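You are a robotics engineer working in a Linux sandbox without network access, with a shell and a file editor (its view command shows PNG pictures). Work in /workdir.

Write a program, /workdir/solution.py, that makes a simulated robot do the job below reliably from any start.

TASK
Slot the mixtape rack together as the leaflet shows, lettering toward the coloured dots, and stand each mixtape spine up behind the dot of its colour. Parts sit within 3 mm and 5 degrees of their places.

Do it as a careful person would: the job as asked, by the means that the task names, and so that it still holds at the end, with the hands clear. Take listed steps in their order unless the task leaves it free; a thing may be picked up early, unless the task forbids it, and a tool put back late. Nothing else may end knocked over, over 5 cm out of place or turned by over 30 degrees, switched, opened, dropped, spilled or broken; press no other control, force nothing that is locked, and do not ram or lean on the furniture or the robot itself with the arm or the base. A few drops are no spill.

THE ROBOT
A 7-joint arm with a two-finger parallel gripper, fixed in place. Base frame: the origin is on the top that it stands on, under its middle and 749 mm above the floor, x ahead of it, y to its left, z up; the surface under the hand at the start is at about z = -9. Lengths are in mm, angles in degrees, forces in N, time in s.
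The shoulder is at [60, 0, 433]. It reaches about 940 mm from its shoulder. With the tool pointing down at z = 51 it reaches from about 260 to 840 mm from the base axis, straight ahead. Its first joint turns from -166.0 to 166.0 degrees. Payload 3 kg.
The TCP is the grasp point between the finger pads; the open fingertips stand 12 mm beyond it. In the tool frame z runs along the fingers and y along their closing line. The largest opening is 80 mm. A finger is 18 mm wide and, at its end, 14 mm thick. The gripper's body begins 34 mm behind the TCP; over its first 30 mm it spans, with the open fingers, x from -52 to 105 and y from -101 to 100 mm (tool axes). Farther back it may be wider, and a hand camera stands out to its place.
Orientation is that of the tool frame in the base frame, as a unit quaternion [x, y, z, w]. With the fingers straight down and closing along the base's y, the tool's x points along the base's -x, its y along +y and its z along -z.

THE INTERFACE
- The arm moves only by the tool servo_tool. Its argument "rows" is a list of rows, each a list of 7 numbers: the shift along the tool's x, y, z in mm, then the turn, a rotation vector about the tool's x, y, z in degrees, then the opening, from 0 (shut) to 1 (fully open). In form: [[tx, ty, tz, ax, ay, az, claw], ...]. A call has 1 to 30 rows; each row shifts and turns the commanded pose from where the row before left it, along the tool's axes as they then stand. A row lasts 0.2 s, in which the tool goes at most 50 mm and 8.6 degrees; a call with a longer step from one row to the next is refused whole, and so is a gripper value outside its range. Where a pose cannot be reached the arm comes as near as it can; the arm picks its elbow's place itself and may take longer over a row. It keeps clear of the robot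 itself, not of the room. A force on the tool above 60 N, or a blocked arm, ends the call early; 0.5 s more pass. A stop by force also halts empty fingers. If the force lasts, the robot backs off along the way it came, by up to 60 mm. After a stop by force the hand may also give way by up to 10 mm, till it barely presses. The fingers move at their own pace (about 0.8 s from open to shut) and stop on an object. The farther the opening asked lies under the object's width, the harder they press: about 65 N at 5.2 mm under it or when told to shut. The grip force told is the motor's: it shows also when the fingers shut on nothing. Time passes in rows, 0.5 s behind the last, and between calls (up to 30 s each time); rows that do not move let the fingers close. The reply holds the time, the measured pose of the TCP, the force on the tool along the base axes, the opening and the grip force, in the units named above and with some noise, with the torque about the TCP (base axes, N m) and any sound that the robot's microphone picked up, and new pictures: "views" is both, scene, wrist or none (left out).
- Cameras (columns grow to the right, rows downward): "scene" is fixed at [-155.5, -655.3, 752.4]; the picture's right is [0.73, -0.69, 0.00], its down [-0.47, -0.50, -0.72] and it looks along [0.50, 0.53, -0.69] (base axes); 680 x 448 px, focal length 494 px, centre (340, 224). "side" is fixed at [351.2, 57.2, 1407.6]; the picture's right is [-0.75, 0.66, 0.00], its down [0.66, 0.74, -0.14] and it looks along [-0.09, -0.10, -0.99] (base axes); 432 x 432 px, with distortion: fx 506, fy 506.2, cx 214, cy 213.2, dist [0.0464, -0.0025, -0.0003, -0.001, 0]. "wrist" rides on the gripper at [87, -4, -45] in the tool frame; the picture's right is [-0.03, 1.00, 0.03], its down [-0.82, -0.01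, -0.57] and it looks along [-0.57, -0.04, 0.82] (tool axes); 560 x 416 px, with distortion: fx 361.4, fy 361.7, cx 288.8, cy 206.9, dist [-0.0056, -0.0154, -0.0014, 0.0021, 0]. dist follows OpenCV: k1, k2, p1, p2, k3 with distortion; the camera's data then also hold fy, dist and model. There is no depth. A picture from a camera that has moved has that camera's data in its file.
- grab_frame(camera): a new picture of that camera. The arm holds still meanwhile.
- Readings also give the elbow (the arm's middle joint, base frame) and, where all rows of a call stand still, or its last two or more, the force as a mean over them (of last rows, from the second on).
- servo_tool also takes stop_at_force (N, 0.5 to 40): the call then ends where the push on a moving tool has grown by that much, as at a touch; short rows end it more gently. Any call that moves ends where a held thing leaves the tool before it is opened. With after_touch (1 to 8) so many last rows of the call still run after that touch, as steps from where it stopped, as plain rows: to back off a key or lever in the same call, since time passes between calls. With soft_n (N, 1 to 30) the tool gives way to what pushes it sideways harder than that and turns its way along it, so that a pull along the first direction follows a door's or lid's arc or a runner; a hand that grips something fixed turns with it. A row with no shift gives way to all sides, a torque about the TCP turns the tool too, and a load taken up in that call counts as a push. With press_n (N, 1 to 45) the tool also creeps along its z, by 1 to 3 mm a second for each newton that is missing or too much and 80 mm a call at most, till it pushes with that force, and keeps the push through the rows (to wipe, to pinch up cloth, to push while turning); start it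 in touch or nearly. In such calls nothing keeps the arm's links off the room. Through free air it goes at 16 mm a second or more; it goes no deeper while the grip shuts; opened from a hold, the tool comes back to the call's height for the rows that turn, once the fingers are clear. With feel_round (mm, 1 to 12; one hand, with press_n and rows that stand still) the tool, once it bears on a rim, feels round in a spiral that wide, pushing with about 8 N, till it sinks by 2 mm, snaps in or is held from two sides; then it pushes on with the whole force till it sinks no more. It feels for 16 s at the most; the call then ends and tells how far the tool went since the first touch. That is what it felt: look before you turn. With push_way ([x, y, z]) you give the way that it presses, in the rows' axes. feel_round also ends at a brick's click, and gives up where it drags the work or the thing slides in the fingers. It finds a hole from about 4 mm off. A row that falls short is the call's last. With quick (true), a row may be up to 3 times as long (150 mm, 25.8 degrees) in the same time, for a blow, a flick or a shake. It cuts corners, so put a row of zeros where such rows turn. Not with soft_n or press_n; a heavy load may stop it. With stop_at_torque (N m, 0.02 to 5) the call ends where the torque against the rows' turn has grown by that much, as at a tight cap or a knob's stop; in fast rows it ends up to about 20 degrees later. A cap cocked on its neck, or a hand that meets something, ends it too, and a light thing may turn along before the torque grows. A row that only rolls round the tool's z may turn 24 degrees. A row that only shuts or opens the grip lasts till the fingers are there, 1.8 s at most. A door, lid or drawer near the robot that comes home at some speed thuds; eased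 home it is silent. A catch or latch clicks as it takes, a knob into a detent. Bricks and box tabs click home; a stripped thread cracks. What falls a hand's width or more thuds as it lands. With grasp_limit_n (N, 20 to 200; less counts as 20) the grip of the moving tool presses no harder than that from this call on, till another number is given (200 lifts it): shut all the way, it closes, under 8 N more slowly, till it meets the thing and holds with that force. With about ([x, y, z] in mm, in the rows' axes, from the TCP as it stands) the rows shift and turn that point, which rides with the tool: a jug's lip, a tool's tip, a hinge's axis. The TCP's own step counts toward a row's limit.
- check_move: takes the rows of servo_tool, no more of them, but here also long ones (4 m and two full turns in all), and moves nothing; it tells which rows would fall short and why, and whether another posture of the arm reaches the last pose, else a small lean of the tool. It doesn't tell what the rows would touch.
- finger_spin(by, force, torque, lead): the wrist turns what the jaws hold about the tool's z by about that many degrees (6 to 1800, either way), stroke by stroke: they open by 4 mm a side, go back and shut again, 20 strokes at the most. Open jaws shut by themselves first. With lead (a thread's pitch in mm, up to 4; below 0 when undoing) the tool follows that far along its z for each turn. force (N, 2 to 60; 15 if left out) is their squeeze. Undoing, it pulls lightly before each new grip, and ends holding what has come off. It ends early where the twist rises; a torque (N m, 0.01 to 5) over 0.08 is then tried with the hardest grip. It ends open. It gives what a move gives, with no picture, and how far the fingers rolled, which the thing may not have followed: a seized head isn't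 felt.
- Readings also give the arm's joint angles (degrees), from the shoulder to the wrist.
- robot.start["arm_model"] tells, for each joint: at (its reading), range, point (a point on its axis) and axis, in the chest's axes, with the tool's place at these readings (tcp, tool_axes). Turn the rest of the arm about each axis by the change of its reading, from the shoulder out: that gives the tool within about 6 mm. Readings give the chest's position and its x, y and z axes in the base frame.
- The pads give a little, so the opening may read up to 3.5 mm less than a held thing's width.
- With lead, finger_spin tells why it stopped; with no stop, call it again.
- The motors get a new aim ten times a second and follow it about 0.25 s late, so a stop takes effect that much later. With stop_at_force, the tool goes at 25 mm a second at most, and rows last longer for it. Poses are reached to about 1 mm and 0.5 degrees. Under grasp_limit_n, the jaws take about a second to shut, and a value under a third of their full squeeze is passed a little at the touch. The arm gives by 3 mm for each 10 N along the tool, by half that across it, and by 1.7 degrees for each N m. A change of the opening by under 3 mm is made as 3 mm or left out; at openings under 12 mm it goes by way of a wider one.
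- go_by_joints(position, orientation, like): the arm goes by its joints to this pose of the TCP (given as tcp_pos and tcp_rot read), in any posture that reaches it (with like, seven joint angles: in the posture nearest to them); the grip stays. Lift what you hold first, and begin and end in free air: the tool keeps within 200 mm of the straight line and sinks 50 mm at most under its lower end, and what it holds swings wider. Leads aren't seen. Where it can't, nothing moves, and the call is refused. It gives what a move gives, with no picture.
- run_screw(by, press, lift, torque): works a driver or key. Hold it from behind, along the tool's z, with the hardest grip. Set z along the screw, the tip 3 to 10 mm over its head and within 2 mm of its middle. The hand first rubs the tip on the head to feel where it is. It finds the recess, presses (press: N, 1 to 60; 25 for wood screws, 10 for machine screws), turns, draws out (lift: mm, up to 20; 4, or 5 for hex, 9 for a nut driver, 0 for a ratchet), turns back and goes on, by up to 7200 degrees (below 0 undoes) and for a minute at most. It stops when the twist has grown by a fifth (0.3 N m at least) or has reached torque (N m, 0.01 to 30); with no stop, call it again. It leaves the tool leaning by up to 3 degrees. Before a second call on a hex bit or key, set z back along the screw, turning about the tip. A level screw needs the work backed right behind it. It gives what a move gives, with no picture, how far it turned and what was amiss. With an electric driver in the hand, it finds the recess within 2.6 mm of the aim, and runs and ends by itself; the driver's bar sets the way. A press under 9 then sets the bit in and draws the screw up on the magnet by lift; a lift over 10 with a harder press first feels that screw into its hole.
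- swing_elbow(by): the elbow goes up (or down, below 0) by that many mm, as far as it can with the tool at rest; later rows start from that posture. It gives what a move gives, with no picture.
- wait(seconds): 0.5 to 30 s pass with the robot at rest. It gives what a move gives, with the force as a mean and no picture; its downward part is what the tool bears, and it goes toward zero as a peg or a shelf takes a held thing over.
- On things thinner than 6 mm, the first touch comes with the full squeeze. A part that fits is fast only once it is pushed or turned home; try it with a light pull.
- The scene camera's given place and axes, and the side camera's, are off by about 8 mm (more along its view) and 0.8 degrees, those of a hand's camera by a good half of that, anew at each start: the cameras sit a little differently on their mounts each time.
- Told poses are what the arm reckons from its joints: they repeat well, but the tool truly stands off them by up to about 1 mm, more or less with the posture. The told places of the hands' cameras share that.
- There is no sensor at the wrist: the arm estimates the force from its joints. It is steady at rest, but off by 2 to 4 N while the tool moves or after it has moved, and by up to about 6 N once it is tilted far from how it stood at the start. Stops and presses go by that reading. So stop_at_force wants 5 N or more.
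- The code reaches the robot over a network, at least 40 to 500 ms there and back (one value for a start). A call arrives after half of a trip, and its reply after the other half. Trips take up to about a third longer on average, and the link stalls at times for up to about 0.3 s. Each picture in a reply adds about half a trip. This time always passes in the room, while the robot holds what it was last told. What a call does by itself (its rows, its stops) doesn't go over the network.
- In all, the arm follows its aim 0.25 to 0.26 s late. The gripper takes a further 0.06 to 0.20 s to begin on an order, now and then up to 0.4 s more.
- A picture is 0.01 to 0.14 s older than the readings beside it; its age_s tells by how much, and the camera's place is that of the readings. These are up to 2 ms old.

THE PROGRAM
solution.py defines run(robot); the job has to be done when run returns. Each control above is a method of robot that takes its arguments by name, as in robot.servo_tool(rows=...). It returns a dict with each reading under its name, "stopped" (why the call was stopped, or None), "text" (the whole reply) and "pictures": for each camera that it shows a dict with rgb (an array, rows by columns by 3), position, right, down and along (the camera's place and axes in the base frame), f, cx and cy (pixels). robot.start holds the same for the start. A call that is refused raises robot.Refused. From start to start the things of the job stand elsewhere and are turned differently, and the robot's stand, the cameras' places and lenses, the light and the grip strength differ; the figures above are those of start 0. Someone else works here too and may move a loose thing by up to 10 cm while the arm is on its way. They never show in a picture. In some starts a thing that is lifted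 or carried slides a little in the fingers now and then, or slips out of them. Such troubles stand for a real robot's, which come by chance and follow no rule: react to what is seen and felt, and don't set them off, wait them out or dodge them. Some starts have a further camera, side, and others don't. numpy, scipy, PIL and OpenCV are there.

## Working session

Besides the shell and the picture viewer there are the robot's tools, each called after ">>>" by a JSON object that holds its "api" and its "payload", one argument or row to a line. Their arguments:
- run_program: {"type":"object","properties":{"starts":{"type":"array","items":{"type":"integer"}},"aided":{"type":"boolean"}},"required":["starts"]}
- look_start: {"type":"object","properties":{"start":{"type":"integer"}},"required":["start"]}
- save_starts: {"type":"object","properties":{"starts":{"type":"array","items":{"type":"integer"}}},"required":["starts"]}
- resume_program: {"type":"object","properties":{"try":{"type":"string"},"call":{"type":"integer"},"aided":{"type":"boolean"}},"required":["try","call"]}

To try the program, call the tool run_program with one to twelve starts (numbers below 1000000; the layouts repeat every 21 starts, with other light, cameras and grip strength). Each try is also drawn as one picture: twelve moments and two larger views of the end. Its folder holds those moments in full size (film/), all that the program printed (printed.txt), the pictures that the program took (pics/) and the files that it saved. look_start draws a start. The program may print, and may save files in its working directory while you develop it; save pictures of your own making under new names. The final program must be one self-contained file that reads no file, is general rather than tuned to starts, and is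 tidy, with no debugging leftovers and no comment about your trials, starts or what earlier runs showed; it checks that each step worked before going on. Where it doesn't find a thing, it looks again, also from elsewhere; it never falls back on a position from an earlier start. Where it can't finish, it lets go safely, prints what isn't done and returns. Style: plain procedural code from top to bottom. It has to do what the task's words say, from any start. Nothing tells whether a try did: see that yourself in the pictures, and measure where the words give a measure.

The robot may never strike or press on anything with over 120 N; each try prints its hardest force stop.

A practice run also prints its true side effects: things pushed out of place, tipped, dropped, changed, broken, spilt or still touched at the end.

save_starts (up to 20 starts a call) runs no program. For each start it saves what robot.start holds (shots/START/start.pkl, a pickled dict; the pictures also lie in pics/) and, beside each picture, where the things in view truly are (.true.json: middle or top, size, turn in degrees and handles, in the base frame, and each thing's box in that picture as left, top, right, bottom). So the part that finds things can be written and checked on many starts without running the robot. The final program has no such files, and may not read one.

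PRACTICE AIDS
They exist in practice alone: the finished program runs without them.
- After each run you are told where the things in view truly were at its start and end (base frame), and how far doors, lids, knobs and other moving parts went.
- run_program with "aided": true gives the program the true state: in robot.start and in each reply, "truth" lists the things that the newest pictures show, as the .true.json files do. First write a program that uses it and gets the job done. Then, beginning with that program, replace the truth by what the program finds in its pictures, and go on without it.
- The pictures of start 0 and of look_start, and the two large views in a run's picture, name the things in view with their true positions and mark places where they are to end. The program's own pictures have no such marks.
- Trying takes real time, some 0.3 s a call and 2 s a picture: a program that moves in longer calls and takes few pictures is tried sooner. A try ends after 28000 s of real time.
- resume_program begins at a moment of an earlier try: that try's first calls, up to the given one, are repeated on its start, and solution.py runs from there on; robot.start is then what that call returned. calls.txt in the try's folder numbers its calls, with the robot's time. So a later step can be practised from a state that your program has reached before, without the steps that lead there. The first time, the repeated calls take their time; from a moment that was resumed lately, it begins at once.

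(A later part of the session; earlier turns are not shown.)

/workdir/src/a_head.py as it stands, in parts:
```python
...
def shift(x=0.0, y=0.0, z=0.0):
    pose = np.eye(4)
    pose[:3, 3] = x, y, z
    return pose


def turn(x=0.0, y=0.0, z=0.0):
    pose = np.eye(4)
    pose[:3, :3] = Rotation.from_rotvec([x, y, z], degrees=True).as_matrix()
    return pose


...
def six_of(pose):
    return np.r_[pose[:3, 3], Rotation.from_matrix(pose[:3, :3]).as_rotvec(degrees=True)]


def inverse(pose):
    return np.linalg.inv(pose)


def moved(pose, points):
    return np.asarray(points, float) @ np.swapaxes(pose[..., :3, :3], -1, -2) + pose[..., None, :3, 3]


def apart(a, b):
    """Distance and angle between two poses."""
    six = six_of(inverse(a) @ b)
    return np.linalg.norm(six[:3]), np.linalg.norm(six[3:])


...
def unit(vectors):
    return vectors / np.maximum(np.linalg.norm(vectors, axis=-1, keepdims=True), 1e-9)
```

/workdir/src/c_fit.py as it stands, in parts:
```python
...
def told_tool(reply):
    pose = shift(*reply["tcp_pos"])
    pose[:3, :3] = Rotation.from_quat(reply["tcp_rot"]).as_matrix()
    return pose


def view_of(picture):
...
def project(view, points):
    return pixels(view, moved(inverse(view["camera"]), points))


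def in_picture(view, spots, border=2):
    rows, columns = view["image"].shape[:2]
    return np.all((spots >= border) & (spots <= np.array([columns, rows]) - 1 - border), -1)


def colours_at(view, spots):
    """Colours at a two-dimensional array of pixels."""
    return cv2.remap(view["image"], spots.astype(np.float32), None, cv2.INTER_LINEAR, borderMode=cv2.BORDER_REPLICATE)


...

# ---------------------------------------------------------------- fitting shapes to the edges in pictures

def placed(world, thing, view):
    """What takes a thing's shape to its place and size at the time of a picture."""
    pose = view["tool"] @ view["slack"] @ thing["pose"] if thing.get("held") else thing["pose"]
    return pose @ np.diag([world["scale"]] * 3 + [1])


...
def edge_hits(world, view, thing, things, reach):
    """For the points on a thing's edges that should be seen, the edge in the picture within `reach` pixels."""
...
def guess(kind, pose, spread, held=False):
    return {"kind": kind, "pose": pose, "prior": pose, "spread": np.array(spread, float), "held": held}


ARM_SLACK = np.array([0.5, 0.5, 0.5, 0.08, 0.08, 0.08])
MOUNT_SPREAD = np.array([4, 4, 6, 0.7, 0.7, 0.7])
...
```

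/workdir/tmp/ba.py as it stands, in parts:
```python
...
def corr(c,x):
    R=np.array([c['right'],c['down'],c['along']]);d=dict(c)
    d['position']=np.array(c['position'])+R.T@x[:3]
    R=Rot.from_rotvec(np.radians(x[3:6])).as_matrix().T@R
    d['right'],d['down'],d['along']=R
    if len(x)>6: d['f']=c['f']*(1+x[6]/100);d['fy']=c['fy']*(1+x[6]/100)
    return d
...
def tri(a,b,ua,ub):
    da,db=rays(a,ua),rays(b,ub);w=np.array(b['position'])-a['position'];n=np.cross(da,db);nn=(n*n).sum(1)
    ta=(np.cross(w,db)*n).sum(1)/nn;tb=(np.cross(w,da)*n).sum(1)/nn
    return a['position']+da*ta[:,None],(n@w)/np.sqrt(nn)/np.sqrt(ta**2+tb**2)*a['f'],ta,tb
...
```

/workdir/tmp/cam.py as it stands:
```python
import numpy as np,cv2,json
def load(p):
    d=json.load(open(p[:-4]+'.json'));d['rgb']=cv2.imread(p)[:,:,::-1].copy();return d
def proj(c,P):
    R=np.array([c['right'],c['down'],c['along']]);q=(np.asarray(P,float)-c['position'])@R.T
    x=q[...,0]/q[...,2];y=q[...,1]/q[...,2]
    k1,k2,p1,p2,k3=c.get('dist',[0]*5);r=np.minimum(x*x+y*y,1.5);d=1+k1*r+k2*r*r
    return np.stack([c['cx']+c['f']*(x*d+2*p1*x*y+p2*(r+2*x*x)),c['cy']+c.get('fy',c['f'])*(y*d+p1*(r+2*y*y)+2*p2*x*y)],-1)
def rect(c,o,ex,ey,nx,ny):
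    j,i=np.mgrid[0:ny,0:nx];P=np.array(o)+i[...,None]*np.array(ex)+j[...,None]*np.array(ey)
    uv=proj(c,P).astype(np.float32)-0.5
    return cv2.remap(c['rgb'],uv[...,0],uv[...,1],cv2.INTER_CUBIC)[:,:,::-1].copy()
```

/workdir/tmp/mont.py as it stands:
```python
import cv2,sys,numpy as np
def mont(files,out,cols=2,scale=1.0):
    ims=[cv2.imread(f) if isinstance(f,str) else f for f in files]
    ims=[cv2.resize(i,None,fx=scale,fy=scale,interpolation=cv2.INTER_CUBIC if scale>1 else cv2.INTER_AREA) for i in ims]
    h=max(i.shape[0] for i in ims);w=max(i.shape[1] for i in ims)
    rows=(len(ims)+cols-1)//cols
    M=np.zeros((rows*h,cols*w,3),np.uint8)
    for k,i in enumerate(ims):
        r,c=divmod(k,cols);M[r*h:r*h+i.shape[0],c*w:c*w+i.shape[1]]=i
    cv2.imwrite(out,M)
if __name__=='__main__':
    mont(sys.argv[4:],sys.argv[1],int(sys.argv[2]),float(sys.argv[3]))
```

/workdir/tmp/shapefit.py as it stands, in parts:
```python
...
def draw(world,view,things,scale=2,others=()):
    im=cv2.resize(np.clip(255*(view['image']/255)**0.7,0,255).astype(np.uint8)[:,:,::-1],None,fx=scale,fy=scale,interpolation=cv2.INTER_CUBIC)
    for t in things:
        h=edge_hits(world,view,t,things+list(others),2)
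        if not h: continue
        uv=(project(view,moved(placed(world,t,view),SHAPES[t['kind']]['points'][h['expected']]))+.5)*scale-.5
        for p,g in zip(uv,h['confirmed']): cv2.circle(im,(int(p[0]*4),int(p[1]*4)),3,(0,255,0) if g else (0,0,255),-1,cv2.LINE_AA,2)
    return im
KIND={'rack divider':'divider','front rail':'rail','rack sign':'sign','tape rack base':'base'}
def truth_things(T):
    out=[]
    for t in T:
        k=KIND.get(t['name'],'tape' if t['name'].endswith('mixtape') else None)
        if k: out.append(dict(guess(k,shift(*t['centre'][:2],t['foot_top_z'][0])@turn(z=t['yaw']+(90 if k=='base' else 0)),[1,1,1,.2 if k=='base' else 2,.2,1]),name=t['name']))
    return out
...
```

```bash
cd /workdir/src; cat > b_shapes.py <<'E'
# ---------------------------------------------------------------- the kit's shapes, up to a scale that is measured

SLOTS = (168.25, 56.1, -56.1, -168.25)
BAYS = tuple(middle + step for middle in (112.17, 0, -112.17) for step in (35, 0, -35))
BASE_TOP, RIB_TOP, DOT_X, NOTCH_X = 21, 33, -71, 61.1
SEAT_Z = {"divider": 5, "sign": 29.7, "rail": 29.7, "tape": BASE_TOP}
UPRIGHT = turn(x=90)
ACROSS = turn(z=90) @ turn(x=90)


def prism(frame, half, *loops):
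    """Outlines in a frame's xy plane, drawn out by `half` to both sides."""
    loops = [np.array(loop, float) for loop in loops]
    return {"frame": frame, "half": half, "from": np.concatenate(loops),
            "to": np.concatenate([np.roll(loop, -1, 0) for loop in loops])}


def rectangle(x0, x1, y0, y1):
    return [(x0, y0), (x1, y0), (x1, y1), (x0, y1)]


def mirrored(half_outline):
    return half_outline + [(-x, y) for x, y in reversed(half_outline)]


def notch(middle, half, mouth, floor, bevel=2.5):
    """A notch with a bevelled mouth, as a piece of an outline that runs towards +x."""
    lip = mouth + np.sign(floor - mouth) * bevel
    return [(middle - half - bevel, mouth), (middle - half, lip), (middle - half, floor),
            (middle + half, floor), (middle + half, lip), (middle + half + bevel, mouth)]


def shape(prisms):
    """Prisms, their bounds, and points spread over their edges."""
    starts, ends = [], []
    for part in prisms:
        a, b = ([moved(part["frame"], np.c_[corners, np.full(len(corners), side * part["half"])]) for side in (-1, 1)]
                for corners in (part["from"], part["to"]))
        starts += [a[0], a[1], a[0]]
        ends += [b[0], b[1], a[1]]
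    starts, spans = np.concatenate(starts), np.concatenate(ends) - np.concatenate(starts)
    lengths = np.linalg.norm(spans, axis=1)
    counts = np.where(lengths < 3, 0, np.maximum(3, lengths // 3)).astype(int)
    edge = np.repeat(np.arange(len(counts)), counts)
    along = np.concatenate([np.arange(1, n + 1) / (n + 1) for n in counts])
    return {"prisms": prisms, "points": starts[edge] + spans[edge] * along[:, None], "tangents": unit(spans)[edge],
            "edge": edge, "weights": counts[edge] ** -0.5, "half": np.ptp(starts, axis=0) / 2}


def base_shape():
    plate = prism(shift(z=BASE_TOP / 2), BASE_TOP / 2, rectangle(-79.9, 79.9, -185, 185),
                  *[rectangle(-35.45, 35.45, y - 4.3, y + 4.3) for y in SLOTS])
    ribs = [((a + b) / 2, 8.25, 6) for a, b in zip(BAYS, BAYS[1:]) if a - b < 36]
    ribs += [(y + side * 8.8, 3, 0.7) for y in SLOTS for side in (-1, 1) if abs(y + side) < SLOTS[0]]
    return shape([plate] + [prism(shift(y=y) @ ACROSS, 40.1, mirrored([(foot, BASE_TOP), (top, RIB_TOP)]))
                            for y, foot, top in ribs])


def divider_shape():
    outline = [(33.5, 0), (35, 1.5), (35, 16), (78, 16), (78, 61)] + notch(NOTCH_X, 3.45, 61, 42.8)[::-1]
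    return shape([prism(UPRIGHT, 4, mirrored(outline))])


def board_shape(height):
    notches = notch(SLOTS[1], 4.6, 0, 18.2) + notch(SLOTS[0], 4.6, 0, 18.2)
    return shape([prism(UPRIGHT, 3, mirrored(notches + [(185, 0), (185, height - 4), (181, height)]))])


SHAPES = {"base": base_shape(), "divider": divider_shape(), "sign": board_shape(100), "rail": board_shape(36),
          "tape": shape([prism(UPRIGHT, 8.45, rectangle(-54.45, 54.45, 0, 70))])}


E
cat > d_find.py <<'E'
# ---------------------------------------------------------------- finding things

def flat_picture(view, frame, xs, ys):
    """The picture as it lies on a grid in a frame's xy plane, and where the picture covers that grid."""
    spots = project(view, moved(frame, np.stack([*np.meshgrid(xs, ys), np.zeros((len(ys), len(xs)))], -1)))
    return colours_at(view, spots), in_picture(view, spots)


def base_pattern(scale, step):
    """The base from above: light wood with dark ribs, on a darker ground."""
    x, y = np.meshgrid(np.arange(-96, 96) + 0.5, np.arange(-204, 204) + 0.5)
    x, y = abs(x) / scale, y / scale
    rib = (x < 40) & (abs(y) < 172) & (abs(y[..., None] - np.array(BAYS)).min(-1) > 9)
    pattern = np.where((x < 80) & (abs(y) < 185), np.where(rib, 0.3, 1.0), 0.45).astype(np.float32)
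    return cv2.resize(pattern, None, fx=1 / step, fy=1 / step, interpolation=cv2.INTER_AREA)


def base_candidates(view, middle, radius, headings, scales, step):
    """Poses round `middle` at which the picture looks like the base, as (likeness, pose), the best first."""
    grid = np.arange(-radius, radius, step) + step / 2
    patterns = [base_pattern(scale, step) for scale in scales]
    found = []
    for angle in headings:
        frame = shift(*middle) @ turn(z=angle)
        colours, covered = flat_picture(view, frame @ shift(z=BASE_TOP + 3), grid, grid)
        wood = np.sqrt(np.maximum(colours @ np.float32([1, 0.5, -0.7]), 0))
        wood[~covered] = wood[covered].mean() if covered.any() else 0
        wood[::2, ::2] += 1
        for pattern in patterns:
            _, likeness, _, corner = cv2.minMaxLoc(cv2.matchTemplate(wood, pattern, cv2.TM_CCOEFF_NORMED))
            found.append((likeness, frame @ shift(*(np.add(corner, np.divide(pattern.shape[::-1], 2)) * step - radius))))
    return sorted(found, key=lambda entry: -entry[0])


E
cat > ../tmp/dev.py <<'E'
import sys,glob,json,pickle,os,time;sys.path.insert(0,'/workdir/tmp')
from cam import load
from mont import mont
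for _f in sorted(glob.glob('/workdir/src/[a-y]_*.py')): exec(compile(open(_f).read(),_f,'exec'))
np.set_printoptions(suppress=True,precision=2,linewidth=170)
def draw(world,view,things,scale=2,others=()):
    im=cv2.resize(np.clip(255*(view['image']/255)**0.7,0,255).astype(np.uint8)[:,:,::-1],None,fx=scale,fy=scale,interpolation=cv2.INTER_CUBIC)
    for t in things:
        h=edge_hits(world,view,t,things+list(others),2)
        if not h: continue
        uv=(project(view,moved(placed(world,t,view),SHAPES[t['kind']]['points'][h['expected']]))+.5)*scale-.5
        for p,g in zip(uv,h['confirmed']): cv2.circle(im,(int(p[0]*4),int(p[1]*4)),3,(0,255,0) if g else (0,0,255),-1,cv2.LINE_AA,2)
    return im
KIND={'rack divider':'divider','front rail':'rail','rack sign':'sign','tape rack base':'base'}
def truth_things(T):
    out=[]
    for t in T:
        k=KIND.get(t['name'],'tape' if t['name'].endswith('mixtape') else None)
        if k: out.append(dict(guess(k,shift(*t['centre'][:2],t['foot_top_z'][0])@turn(z=t['yaw']+(90 if k=='base' else 0)),[1,1,1,.2 if k=='base' else 2,.2,1]),name=t['name']))
    return out
def shot(s):
    st=pickle.load(open(f'/workdir/shots/{s}/start.pkl','rb'));T=json.load(open(f'/workdir/shots/{s}/pics/000_scene.true.json'))['things']
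    things=truth_things(T);sg=[t for t in things if t['kind']=='sign'][0];scale=[t for t in T if t['name']=='rack sign'][0]['size'][0]/370
    if not any(t['kind']=='base' for t in things): things.append(dict(guess('base',sg['pose']@turn(z=-90)@shift(x=-131.5*scale),[1]*6),name='base'))
    return st,things,scale
SHOTS=sorted(int(x) for x in os.listdir('/workdir/shots'))
E
cd ..; python3 - <<'E'
exec(open('tmp/dev.py').read())
for s in SHOTS:
    st,things,scale=shot(s);b=[t for t in things if t['kind']=='base'][0]['pose'];o=''
    for n in ('scene','side'):
        t0=time.time();v=view_of(st['pictures'][n]);c=base_candidates(v,[300,0,0],720,range(0,180,4),[.97],4)
        e=six_of(inverse(b)@c[0][1]);e[5]=(e[5]+90)%180-90
        sec=[l for l,p in c if apart(p,c[0][1])[0]>100][:1]
        o+=f' {n} {c[0][0]:.2f} {np.round(sec,2)} {e[[0,1,5]].round()} {time.time()-t0:.1f}s'
    print(s,o)
from ba import *
x=np.array([0.78,-0.66,-3.18,-.3,.2,.31]);C=[corr(load(p),x) for p in sorted(glob.glob('runs/004_start1/pics/*wrist.png'))[:5]]
s=cv2.SIFT_create();F=[s.detectAndCompute(c['rgb'],None) for c in C];PP=[]
for i,j in ((1,2),(3,4),(0,4),(0,1)):
    m=[a for a,b in cv2.BFMatcher().knnMatch(F[i][1],F[j][1],k=2) if a.distance<0.6*b.distance]
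    P,e,ta,tb=tri(C[i],C[j],[F[i][0][a.queryIdx].pt for a in m],[F[j][0][a.trainIdx].pt for a in m]);PP.append(P[(abs(e)<2)&(ta>100)&(ta<400)])
P=moved(inverse(shift(567,-162,0)@turn(z=-4)),np.concatenate(PP));r=least_squares(lambda k:P[:,0]-k[0]-k[1]*P[:,2],[-90,.5],loss='cauchy');print('leaflet',r.x)
E
```

```text
0  scene 0.78 [0.32] [ 8.  5. -1.] 0.6s side 0.35 [0.29] [-454.  397.   -1.] 0.6s
1  scene 0.73 [0.31] [14. 28.  2.] 0.6s side 0.80 [0.32] [-5.  3.  2.] 0.6s
2  scene 0.70 [0.3] [  4. -10.   0.] 0.6s side 0.82 [0.33] [-4. 14.  0.] 0.6s
3  scene 0.63 [0.37] [35. 37. -1.] 0.6s side 0.43 [0.27] [ 2. 13. -1.] 0.6s
4  scene 0.78 [0.35] [ 0. -4. -1.] 0.6s side 0.60 [0.33] [12. -4. -1.] 0.6s
6  scene 0.59 [0.39] [44. 63. -2.] 0.6s side 0.81 [0.28] [ 2. -8.  2.] 0.6s
7  scene 0.76 [0.34] [ 7. -0. -3.] 0.6s side 0.34 [0.33] [-455. -154.    1.] 0.6s
8  scene 0.80 [0.35] [ 4. -6.  1.] 0.6s side 0.81 [0.3] [-4. -2.  1.] 0.6s
9  scene 0.76 [0.26] [-2. -6.  0.] 0.6s side 0.55 [0.36] [-2. -2.  0.] 0.7s
10  scene 0.86 [0.36] [10. -8. -1.] 0.6s side 0.86 [0.31] [-2.  1. -1.] 0.6s
11  scene 0.81 [0.28] [ 1. -5. -1.] 0.6s side 0.82 [0.28] [ 1. -1. -1.] 0.6s
12  scene 0.61 [0.4] [-13. -11.  -1.] 0.6s side 0.71 [0.3] [-4.  5. -1.] 0.6s
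13  scene 0.85 [0.3] [ 0.  2. -1.] 0.6s side 0.76 [0.29] [-12.   3.  -1.] 0.7s
14  scene 0.74 [0.36] [-21.  -2.   1.] 0.7s side 0.35 [0.31] [-5. 10.  1.] 0.7s
15  scene 0.63 [0.4] [-10.   8.   2.] 0.7s side 0.37 [0.27] [-6. 12.  2.] 0.7s
17  scene 0.62 [0.31] [-3.  6.  2.] 0.7s side 0.58 [0.35] [ 1. -1.  2.] 0.7s
18  scene 0.82 [0.33] [-5. 16.  1.] 0.6s side 0.77 [0.32] [-8.  8.  1.] 0.6s
19  scene 0.68 [0.32] [ 10. -24.   1.] 0.6s side 0.61 [0.38] [-3. -4.  1.] 0.6s
20  scene 0.77 [0.34] [1. 1. 0.] 0.6s side 0.79 [0.32] [ 5. 13.  0.] 0.6s
21  scene 0.50 [0.38] [-17. -23.  -1.] 0.6s side 0.70 [0.32] [-13.  -7.  -1.] 0.6s
26  scene 0.68 [0.35] [-2. 14. -1.] 0.6s side 0.78 [0.33] [ 1. -6. -1.] 0.6s
leaflet [-88.24   0.58]
```

```bash
cd /workdir/src; python3 - <<'E'
s=open('c_fit.py').read()
i=s.index('ARM_SLACK = ')
s=s[:i]
s=s.replace('''# ---------------------------------------------------------------- fitting shapes to the edges in pictures
''','''# ---------------------------------------------------------------- fitting shapes to the edges in pictures

# How far a pose may be off, along and about its own axes.
ARM_SLACK = np.array([0.5, 0.5, 0.5, 0.08, 0.08, 0.08])
MOUNT_SPREAD = np.array([4, 4, 6, 0.7, 0.7, 0.7])

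''')
open('c_fit.py','w').write(s)
E
cat > e_arm.py <<'E'
# ---------------------------------------------------------------- the arm and what it must keep clear of

def box(x0, x1, y0, y1, z0, z1):
    low, high = np.array([x0, y0, z0], float), np.array([x1, y1, z1], float)
    return shift(*(low + high) / 2), (high - low) / 2


SHOULDER, UPPER_ARM, FOREARM, WRIST = np.array([(60, 0, 433), (82.5, 0, 316), (-82.5, 0, 384), (-88, 0, 207)])
JOINT_RANGE = np.array([(-164, 164), (-99, 99), (-164, 164), (6, 174), (-164, 164), (-33, 179), (-209, 119)], float)
STAND = [box(-195, 150, -130, 215, 70, 100), box(-95, 132, -80, 80, 100, 240), box(-190, -135, 145, 200, 100, 1000)]
HAND = [box(-23, 23, -102, 102, -60, -34), box(-32, 32, -102, 102, -105, -60), box(-45, 45, -92, 92, -150, -105),
        box(-53, -25, -19, 19, -95, -51), box(62, 116, -22, 22, -85, -38), box(25, 70, -10, 10, -100, -62)]
# Balls round the links: the link's number, the middle in the link's frame, the radius.
BALLS = np.array([(1, 0, -75, 0, 58), (1, 0, -25, 0, 60), (1, 0, -30, -70, 60), (1, 0, 0, -120, 60), (1, 0, 0, -170, 60),
                  (2, 0, 25, 0, 60), (2, 0, 75, 0, 58), (2, 0, 30, 70, 60), (2, 0, 0, 120, 58), (2, 0, 0, 170, 58),
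                  (3, 0, 0, 230, 58), (3, 82, 55, 316, 56), (4, 0, -55, 0, 56), (4, -80, 0, 80, 58),
                  (5, 0, 0, -230, 56), (5, 0, 45, -170, 48), (5, 0, 85, -110, 36), (5, 0, 90, -55, 38),
                  (5, 0, 82, 0, 50), (5, 0, 35, 0, 50), (6, 0, -5, 0, 50), (6, -88, 0, -35, 48), (6, -88, 0, 25, 48)], float)
TRUNK, FAR_LINKS = BALLS[:, 0] <= 2, BALLS[:, 0] >= 5


def about(axis, angles):
    """Rotation matrices about y (axis 1) or z (axis 2) for angles in radians."""
    angles = np.asarray(angles, float)
    i, j = (axis + 1) % 3, (axis + 2) % 3
    matrix = np.zeros(angles.shape + (3, 3))
    matrix[..., axis, axis] = 1
    matrix[..., i, i] = matrix[..., j, j] = np.cos(angles)
    matrix[..., j, i], matrix[..., i, j] = np.sin(angles), -np.sin(angles)
    return matrix


def arm_at(postures):
    """The tool's poses and the balls' middles for rows of joint angles."""
    angles = np.radians(np.atleast_2d(postures))
    rotation, origin = np.eye(3), np.tile(SHOULDER, (len(angles), 1))
    balls = np.zeros((len(angles), len(BALLS), 3))
    for joint, offset in enumerate((None, None, UPPER_ARM, FOREARM, None, WRIST, None)):
        rotation = rotation @ about(2 - joint % 2, angles[:, joint])
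        own = BALLS[:, 0] == joint + 1
        balls[:, own] = origin[:, None] + BALLS[own, 1:4] @ rotation.transpose(0, 2, 1)
        if offset is not None:
            origin = origin + rotation @ offset
    tools = np.tile(np.eye(4), (len(angles), 1, 1))
    tools[:, :3, :3], tools[:, :3, 3] = rotation, origin
    return tools, balls


def postures_for(tool, step=3.0):
    """Rows of joint angles that bring the tool to a pose, one for each `step` of the last joint and each branch."""
    q7 = np.radians(np.repeat(np.arange(*JOINT_RANGE[6], step), 4))
    wrist_branch, shoulder_branch = np.tile([1, 1, -1, -1], len(q7) // 4), np.tile([1, -1], len(q7) // 2)
    sixth = tool[:3, :3] @ about(2, -q7)
    span = np.einsum("nij,ni->nj", sixth, tool[:3, 3] - sixth @ WRIST - SHOULDER)
    upper, fore = np.linalg.norm(UPPER_ARM), np.linalg.norm(FOREARM)
    with np.errstate(invalid="ignore"):
        q4 = (np.arccos(((span ** 2).sum(1) - upper ** 2 - fore ** 2) / (2 * upper * fore))
              + np.arccos(UPPER_ARM @ FOREARM / upper / fore))
        in_fourth = about(1, -q4) @ UPPER_ARM + FOREARM
        q6 = (wrist_branch * np.arccos(in_fourth[:, 2] / np.hypot(span[:, 0], span[:, 2]))
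              - np.arctan2(span[:, 0], span[:, 2]))
        in_fifth = np.einsum("nij,nj->ni", about(1, q6), span)
        q5 = np.arctan2(0, in_fourth[:, 0]) - np.arctan2(in_fifth[:, 1], in_fifth[:, 0])
        third = sixth @ about(1, -q6) @ about(2, -q5) @ about(1, -q4)
        q2 = shoulder_branch * np.arccos(third[:, 2, 2])
        q1 = np.arctan2(shoulder_branch * third[:, 1, 2], shoulder_branch * third[:, 0, 2])
        q3 = np.arctan2(shoulder_branch * third[:, 2, 1], -shoulder_branch * third[:, 2, 0])
        postures = (np.degrees(np.c_[q1, q2, q3, q4, q5, q6, q7]) - JOINT_RANGE[:, 0]) % 360 + JOINT_RANGE[:, 0]
        return postures[np.all((postures > JOINT_RANGE[:, 0] + 2) & (postures < JOINT_RANGE[:, 1] - 2), 1)]


def stacked(boxes):
    return np.array([pose for pose, _ in boxes]), np.array([half for _, half in boxes])


def box_gap(carriers, carried, boxes):
    """For each carrier pose, the least gap between the boxes that it carries and the fixed boxes."""
    (own, own_half), (fixed, fixed_half) = stacked(carried), stacked(boxes)
    relative = inverse(np.asarray(carriers)[:, None] @ own)[:, :, None] @ fixed
    other = np.swapaxes(relative[..., :3, :3], -1, -2)
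    crossed = np.cross(np.eye(3)[:, None], other[..., None, :, :]).reshape(other.shape[:-2] + (9, 3))
    axes = np.concatenate([np.broadcast_to(np.eye(3), other.shape), other, unit(crossed + 1e-6)], -2)
    gaps = (abs(axes @ relative[..., :3, 3:]) - abs(axes) @ own_half[:, None, :, None]
            - abs(axes @ relative[..., :3, :3]) @ fixed_half[:, :, None])
    return gaps.max((3, 4)).min((1, 2))


def ball_gap(middles, radii, boxes):
    poses, halves = stacked(boxes)
    beyond = abs(moved(inverse(poses), middles[:, None])) - halves[:, None]
    return (np.linalg.norm(np.maximum(beyond, 0), axis=-1) - radii).min((1, 2))


def arm_gap(postures, boxes, carried):
    """For each posture, the least gap of the links to the boxes, the stand, each other and what the tool carries."""
    tools, balls = arm_at(postures)
    radii = BALLS[:, 4]
    between = np.linalg.norm(balls[:, TRUNK, None] - balls[:, None, FAR_LINKS], axis=-1)
    return np.min([ball_gap(balls[:, ~TRUNK], radii[~TRUNK], boxes + STAND),
                   ball_gap(moved(inverse(tools), balls[:, TRUNK]), radii[TRUNK], carried),
                   (between - radii[TRUNK, None] - radii[FAR_LINKS]).min((1, 2))], 0)


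def awkwardness(postures):
    """Least with the elbow up and all joints far from their ends."""
    room = np.minimum(postures - JOINT_RANGE[:, 0], JOINT_RANGE[:, 1] - postures)
    q2, q3 = np.radians(postures[:, 1:3]).T
    return (3 * (np.maximum(1 - room / [25, 25, 25, 12, 25, 25, 25], 0) ** 2).sum(1) + 2 * (np.sin(q2) * np.sin(q3)) ** 2
            + (postures[:, 2] / 110) ** 2 + (postures[:, 4] / 110) ** 2)


E
cd ..; cat src/[a-e]_*.py > solution.py; cat >> solution.py <<'E'
def run(robot):
    np.set_printoptions(suppress=True,precision=1,linewidth=170)
    far=[box(2000,2001,0,1,0,1)]
    print(six_of(inverse(arm_at(robot.start['joint angles'])[0][0])@told_tool(robot.start)))
    def gj(T):
        Q=postures_for(T);g=arm_gap(Q,far,HAND);q=Q[np.argmin(awkwardness(Q)+np.maximum(30-g,0))]
        r=robot.go_by_joints(position=T[:3,3].tolist(),orientation=Rotation.from_matrix(T[:3,:3]).as_quat().tolist(),like=q.tolist())
        print('gj',np.abs(q-r['joint angles']).max().round(1),(six_of(inverse(T)@told_tool(r))*10).round(),end=' ')
        return r
    D=lambda x,y,z,a:shift(x,y,z)@turn(z=a)@turn(y=180)
    robot.servo_tool(rows=[[0,0,-30,0,0,0,.3]]*3)
    for T,d in ((D(80,-300,60,0),(0,1,0)),(D(80,-300,60,-90),(0,1,0)),(D(80,-300,60,90),(0,1,0)),(D(80,-300,120,0),(0,1,0)),(D(80,-320,200,0),(0,1,0)),(D(80,-320,130,90),(0,1,0))):
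        T=np.diag([1,-1,1,1])@T@np.diag([1,-1,1,1]) if False else T
        r=gj(T);v=T[:3,:3].T@np.array(d)*6
        r=robot.servo_tool(rows=[[*v.tolist(),0,0,0,.3]]*28)
        q=np.array([r['joint angles']]);tools,balls=arm_at(q);rad=BALLS[:,4]
        print(r['tcp_pos'],q,'hand-stand',box_gap(tools,HAND,STAND[:1]),box_gap(tools,HAND,STAND[1:]),'ball-stand',ball_gap(balls[:,~TRUNK],rad[~TRUNK],STAND),'hand-trunk',ball_gap(moved(inverse(tools),balls[:,TRUNK]),rad[TRUNK],HAND),'all',arm_gap(q,far,HAND),r['stopped'],[ (k,r[k]) for k in r if k not in robot.start and 'allow' not in k])
        r=robot.servo_tool(rows=[[*(-v*3).tolist(),0,0,0,.3]]*4)
    print(' '*3000)
E
```

```text
(no output)
```

>>> {"api": "run_program", "payload": {
  "starts": [13],
  "aided": true
}}

```text
start 13: the program ran to its end; ended at 66 s after 19 calls; force stops 0; side effects: wj tee was pushed out of place; picture: runs/008_start13/film.png
truly, at the start (base frame, mm): rack divider middle [273.0, -175.0, 35.0], turned -51.0 degrees; rack divider middle [309.0, -149.0, 35.0], turned -51.0 degrees; rack divider middle [345.0, -120.0, 35.0], turned -51.0 degrees; rack divider middle [380.0, -91.0, 35.0], turned -51.0 degrees; front rail middle [629.0, -49.0, 23.0], turned -141.0 degrees; rack sign middle [472.0, 144.0, 54.0], turned -141.0 degrees; red mixtape middle [789.0, 333.0, 39.0], turned -51.0 degrees; orange mixtape middle [837.0, 190.0, 39.0], turned -51.0 degrees; yellow mixtape middle [734.0, 288.0, 39.0], turned -51.0 degrees; green mixtape middle [809.0, 167.0, 39.0], turned -51.0 degrees; teal mixtape middle [678.0, 243.0, 39.0], turned -51.0 degrees; blue mixtape middle [864.0, 212.0, 39.0], turned -51.0 degrees; purple mixtape middle [765.0, 306.0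, 39.0], turned 128.0 degrees; pink mixtape middle [706.0, 265.0, 39.0], turned -51.0 degrees; white mixtape middle [781.0, 144.0, 39.0], turned -51.0 degrees; mixtape rack leaflet middle [312.0, 218.0, 136.0], turned 41.0 degrees
truly, at the end (base frame, mm): rack divider middle [273.0, -175.0, 35.0], turned -51.0 degrees; rack divider middle [309.0, -149.0, 35.0], turned -51.0 degrees; rack divider middle [345.0, -120.0, 35.0], turned -51.0 degrees; rack divider middle [380.0, -91.0, 35.0], turned -51.0 degrees; front rail middle [629.0, -49.0, 23.0], turned -141.0 degrees; rack sign middle [472.0, 144.0, 54.0], turned -141.0 degrees; red mixtape middle [789.0, 333.0, 39.0], turned -51.0 degrees; orange mixtape middle [837.0, 190.0, 39.0], turned -51.0 degrees; yellow mixtape middle [734.0, 288.0, 39.0], turned -51.0 degrees; green mixtape middle [809.0, 167.0, 39.0], turned -51.0 degrees; teal mixtape middle [678.0, 243.0, 39.0], turned -51.0 degrees; blue mixtape middle [864.0, 212.0, 39.0], turned -51.0 degrees; purple mixtape middle [765.0, 306.0, 39.0], turned 128.0 degrees; pink mixtape middle [706.0, 265.0, 39.0], turned -51.0 degrees; white mixtape middle [781.0, 144.0, 39.0], turned -51.0 degrees; purple band t-shirt middle [93.0, -374.0, 31.0], its own corners (two of the hem, then the upper outer ends) [[205.0, -467.0, 1.0], [88.0, -381.0, -1.0], [247.0, -335.0, -2.0], [122.0, -470.0, -2.0]], the middle of its top edge [40.0, -253.0, 2.0], 14% lying open
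```

```bash
cd /workdir; cut -c1-420 runs/008_start13/printed.txt | grep -v '^ *$'
```

```text
[ 0.3  0.  -0.3  0.   0.  -0. ]
gj 3.9 [ 0.  1. -4. -2. -1.  0.] [80.0, -230.7, 59.9] [[-83.   34.6  -2.7 172.7  -3.6 -27.1 -81.9]] hand-stand [-1.1] [48.9] ball-stand [12.1] hand-trunk [89.] all [12.1] None [('out of reach, approached as far as the arm can', "row 13 (row 13: the arm would meet the robot's body; short by 6.0 mm and 0.0 degrees)")]
gj 6.1 [-3. -1.  0.  2. -1.  0.] [80.4, -211.1, 59.4] [[-101.7   39.3   19.9  173.7   23.3  -33.5  -15.9]] hand-stand [-2.9] [15.1] ball-stand [2.] hand-trunk [92.2] all [2.] None [('out of reach, approached as far as the arm can', 'row 16 (row 16: joint 4, 6 at its end (1 is at the shoulder); short by 7.0 mm and 0.0 degrees)')]
gj 0.9 [ 0. -2. -2.  0.  2.  1.] [80.2, -215.2, 59.8] [[ -70.3   37.9  -16.4  173.8  -18.9  -32.  -156.9]] hand-stand [31.7] [81.6] ball-stand [-15.7] hand-trunk [117.8] all [-15.7] None [('out of reach, approached as far as the arm can', "row 15 (row 15: the arm would meet the robot's body; short by 5.0 mm and 0.0 degrees)")]
gj 1.1 [ 6. -2. -2.  0.  1.  0.] [80.2, -190.4, 120.1] [[-111.4   16.3    6.7  165.6 -132.1    2.6   27. ]] hand-stand [54.2] [8.2] ball-stand [66.8] hand-trunk [36.1] all [36.1] None [('out of reach, approached as far as the arm can', "row 19 (row 19: the arm would meet the robot's body; short by 5.0 mm and 0.0 degrees)")]
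gj 5.7 [ 4.  0.  3. -2.  0. -1.] [80.1, -255.8, 199.3] [[-143.   -72.1   92.7  173.6   90.4   72.  -136.3]] hand-stand [133.7] [74.1] ball-stand [150.9] hand-trunk [75.8] all [31.6] None [('out of reach, approached as far as the arm can', 'row 12 (row 12: joint 4 at its end (1 is at the shoulder); short by 8.0 mm and 0.0 degrees)')]
gj 0.7 [-2.  0. -1. -2. -1.  2.] [79.5, -152.3, 129.8] [[-117.7   12.3   11.7  171.2 -138.6    4.1  -57.4]] hand-stand [63.7] [19.2] ball-stand [54.3] hand-trunk [46.4] all [34.9] None []
```

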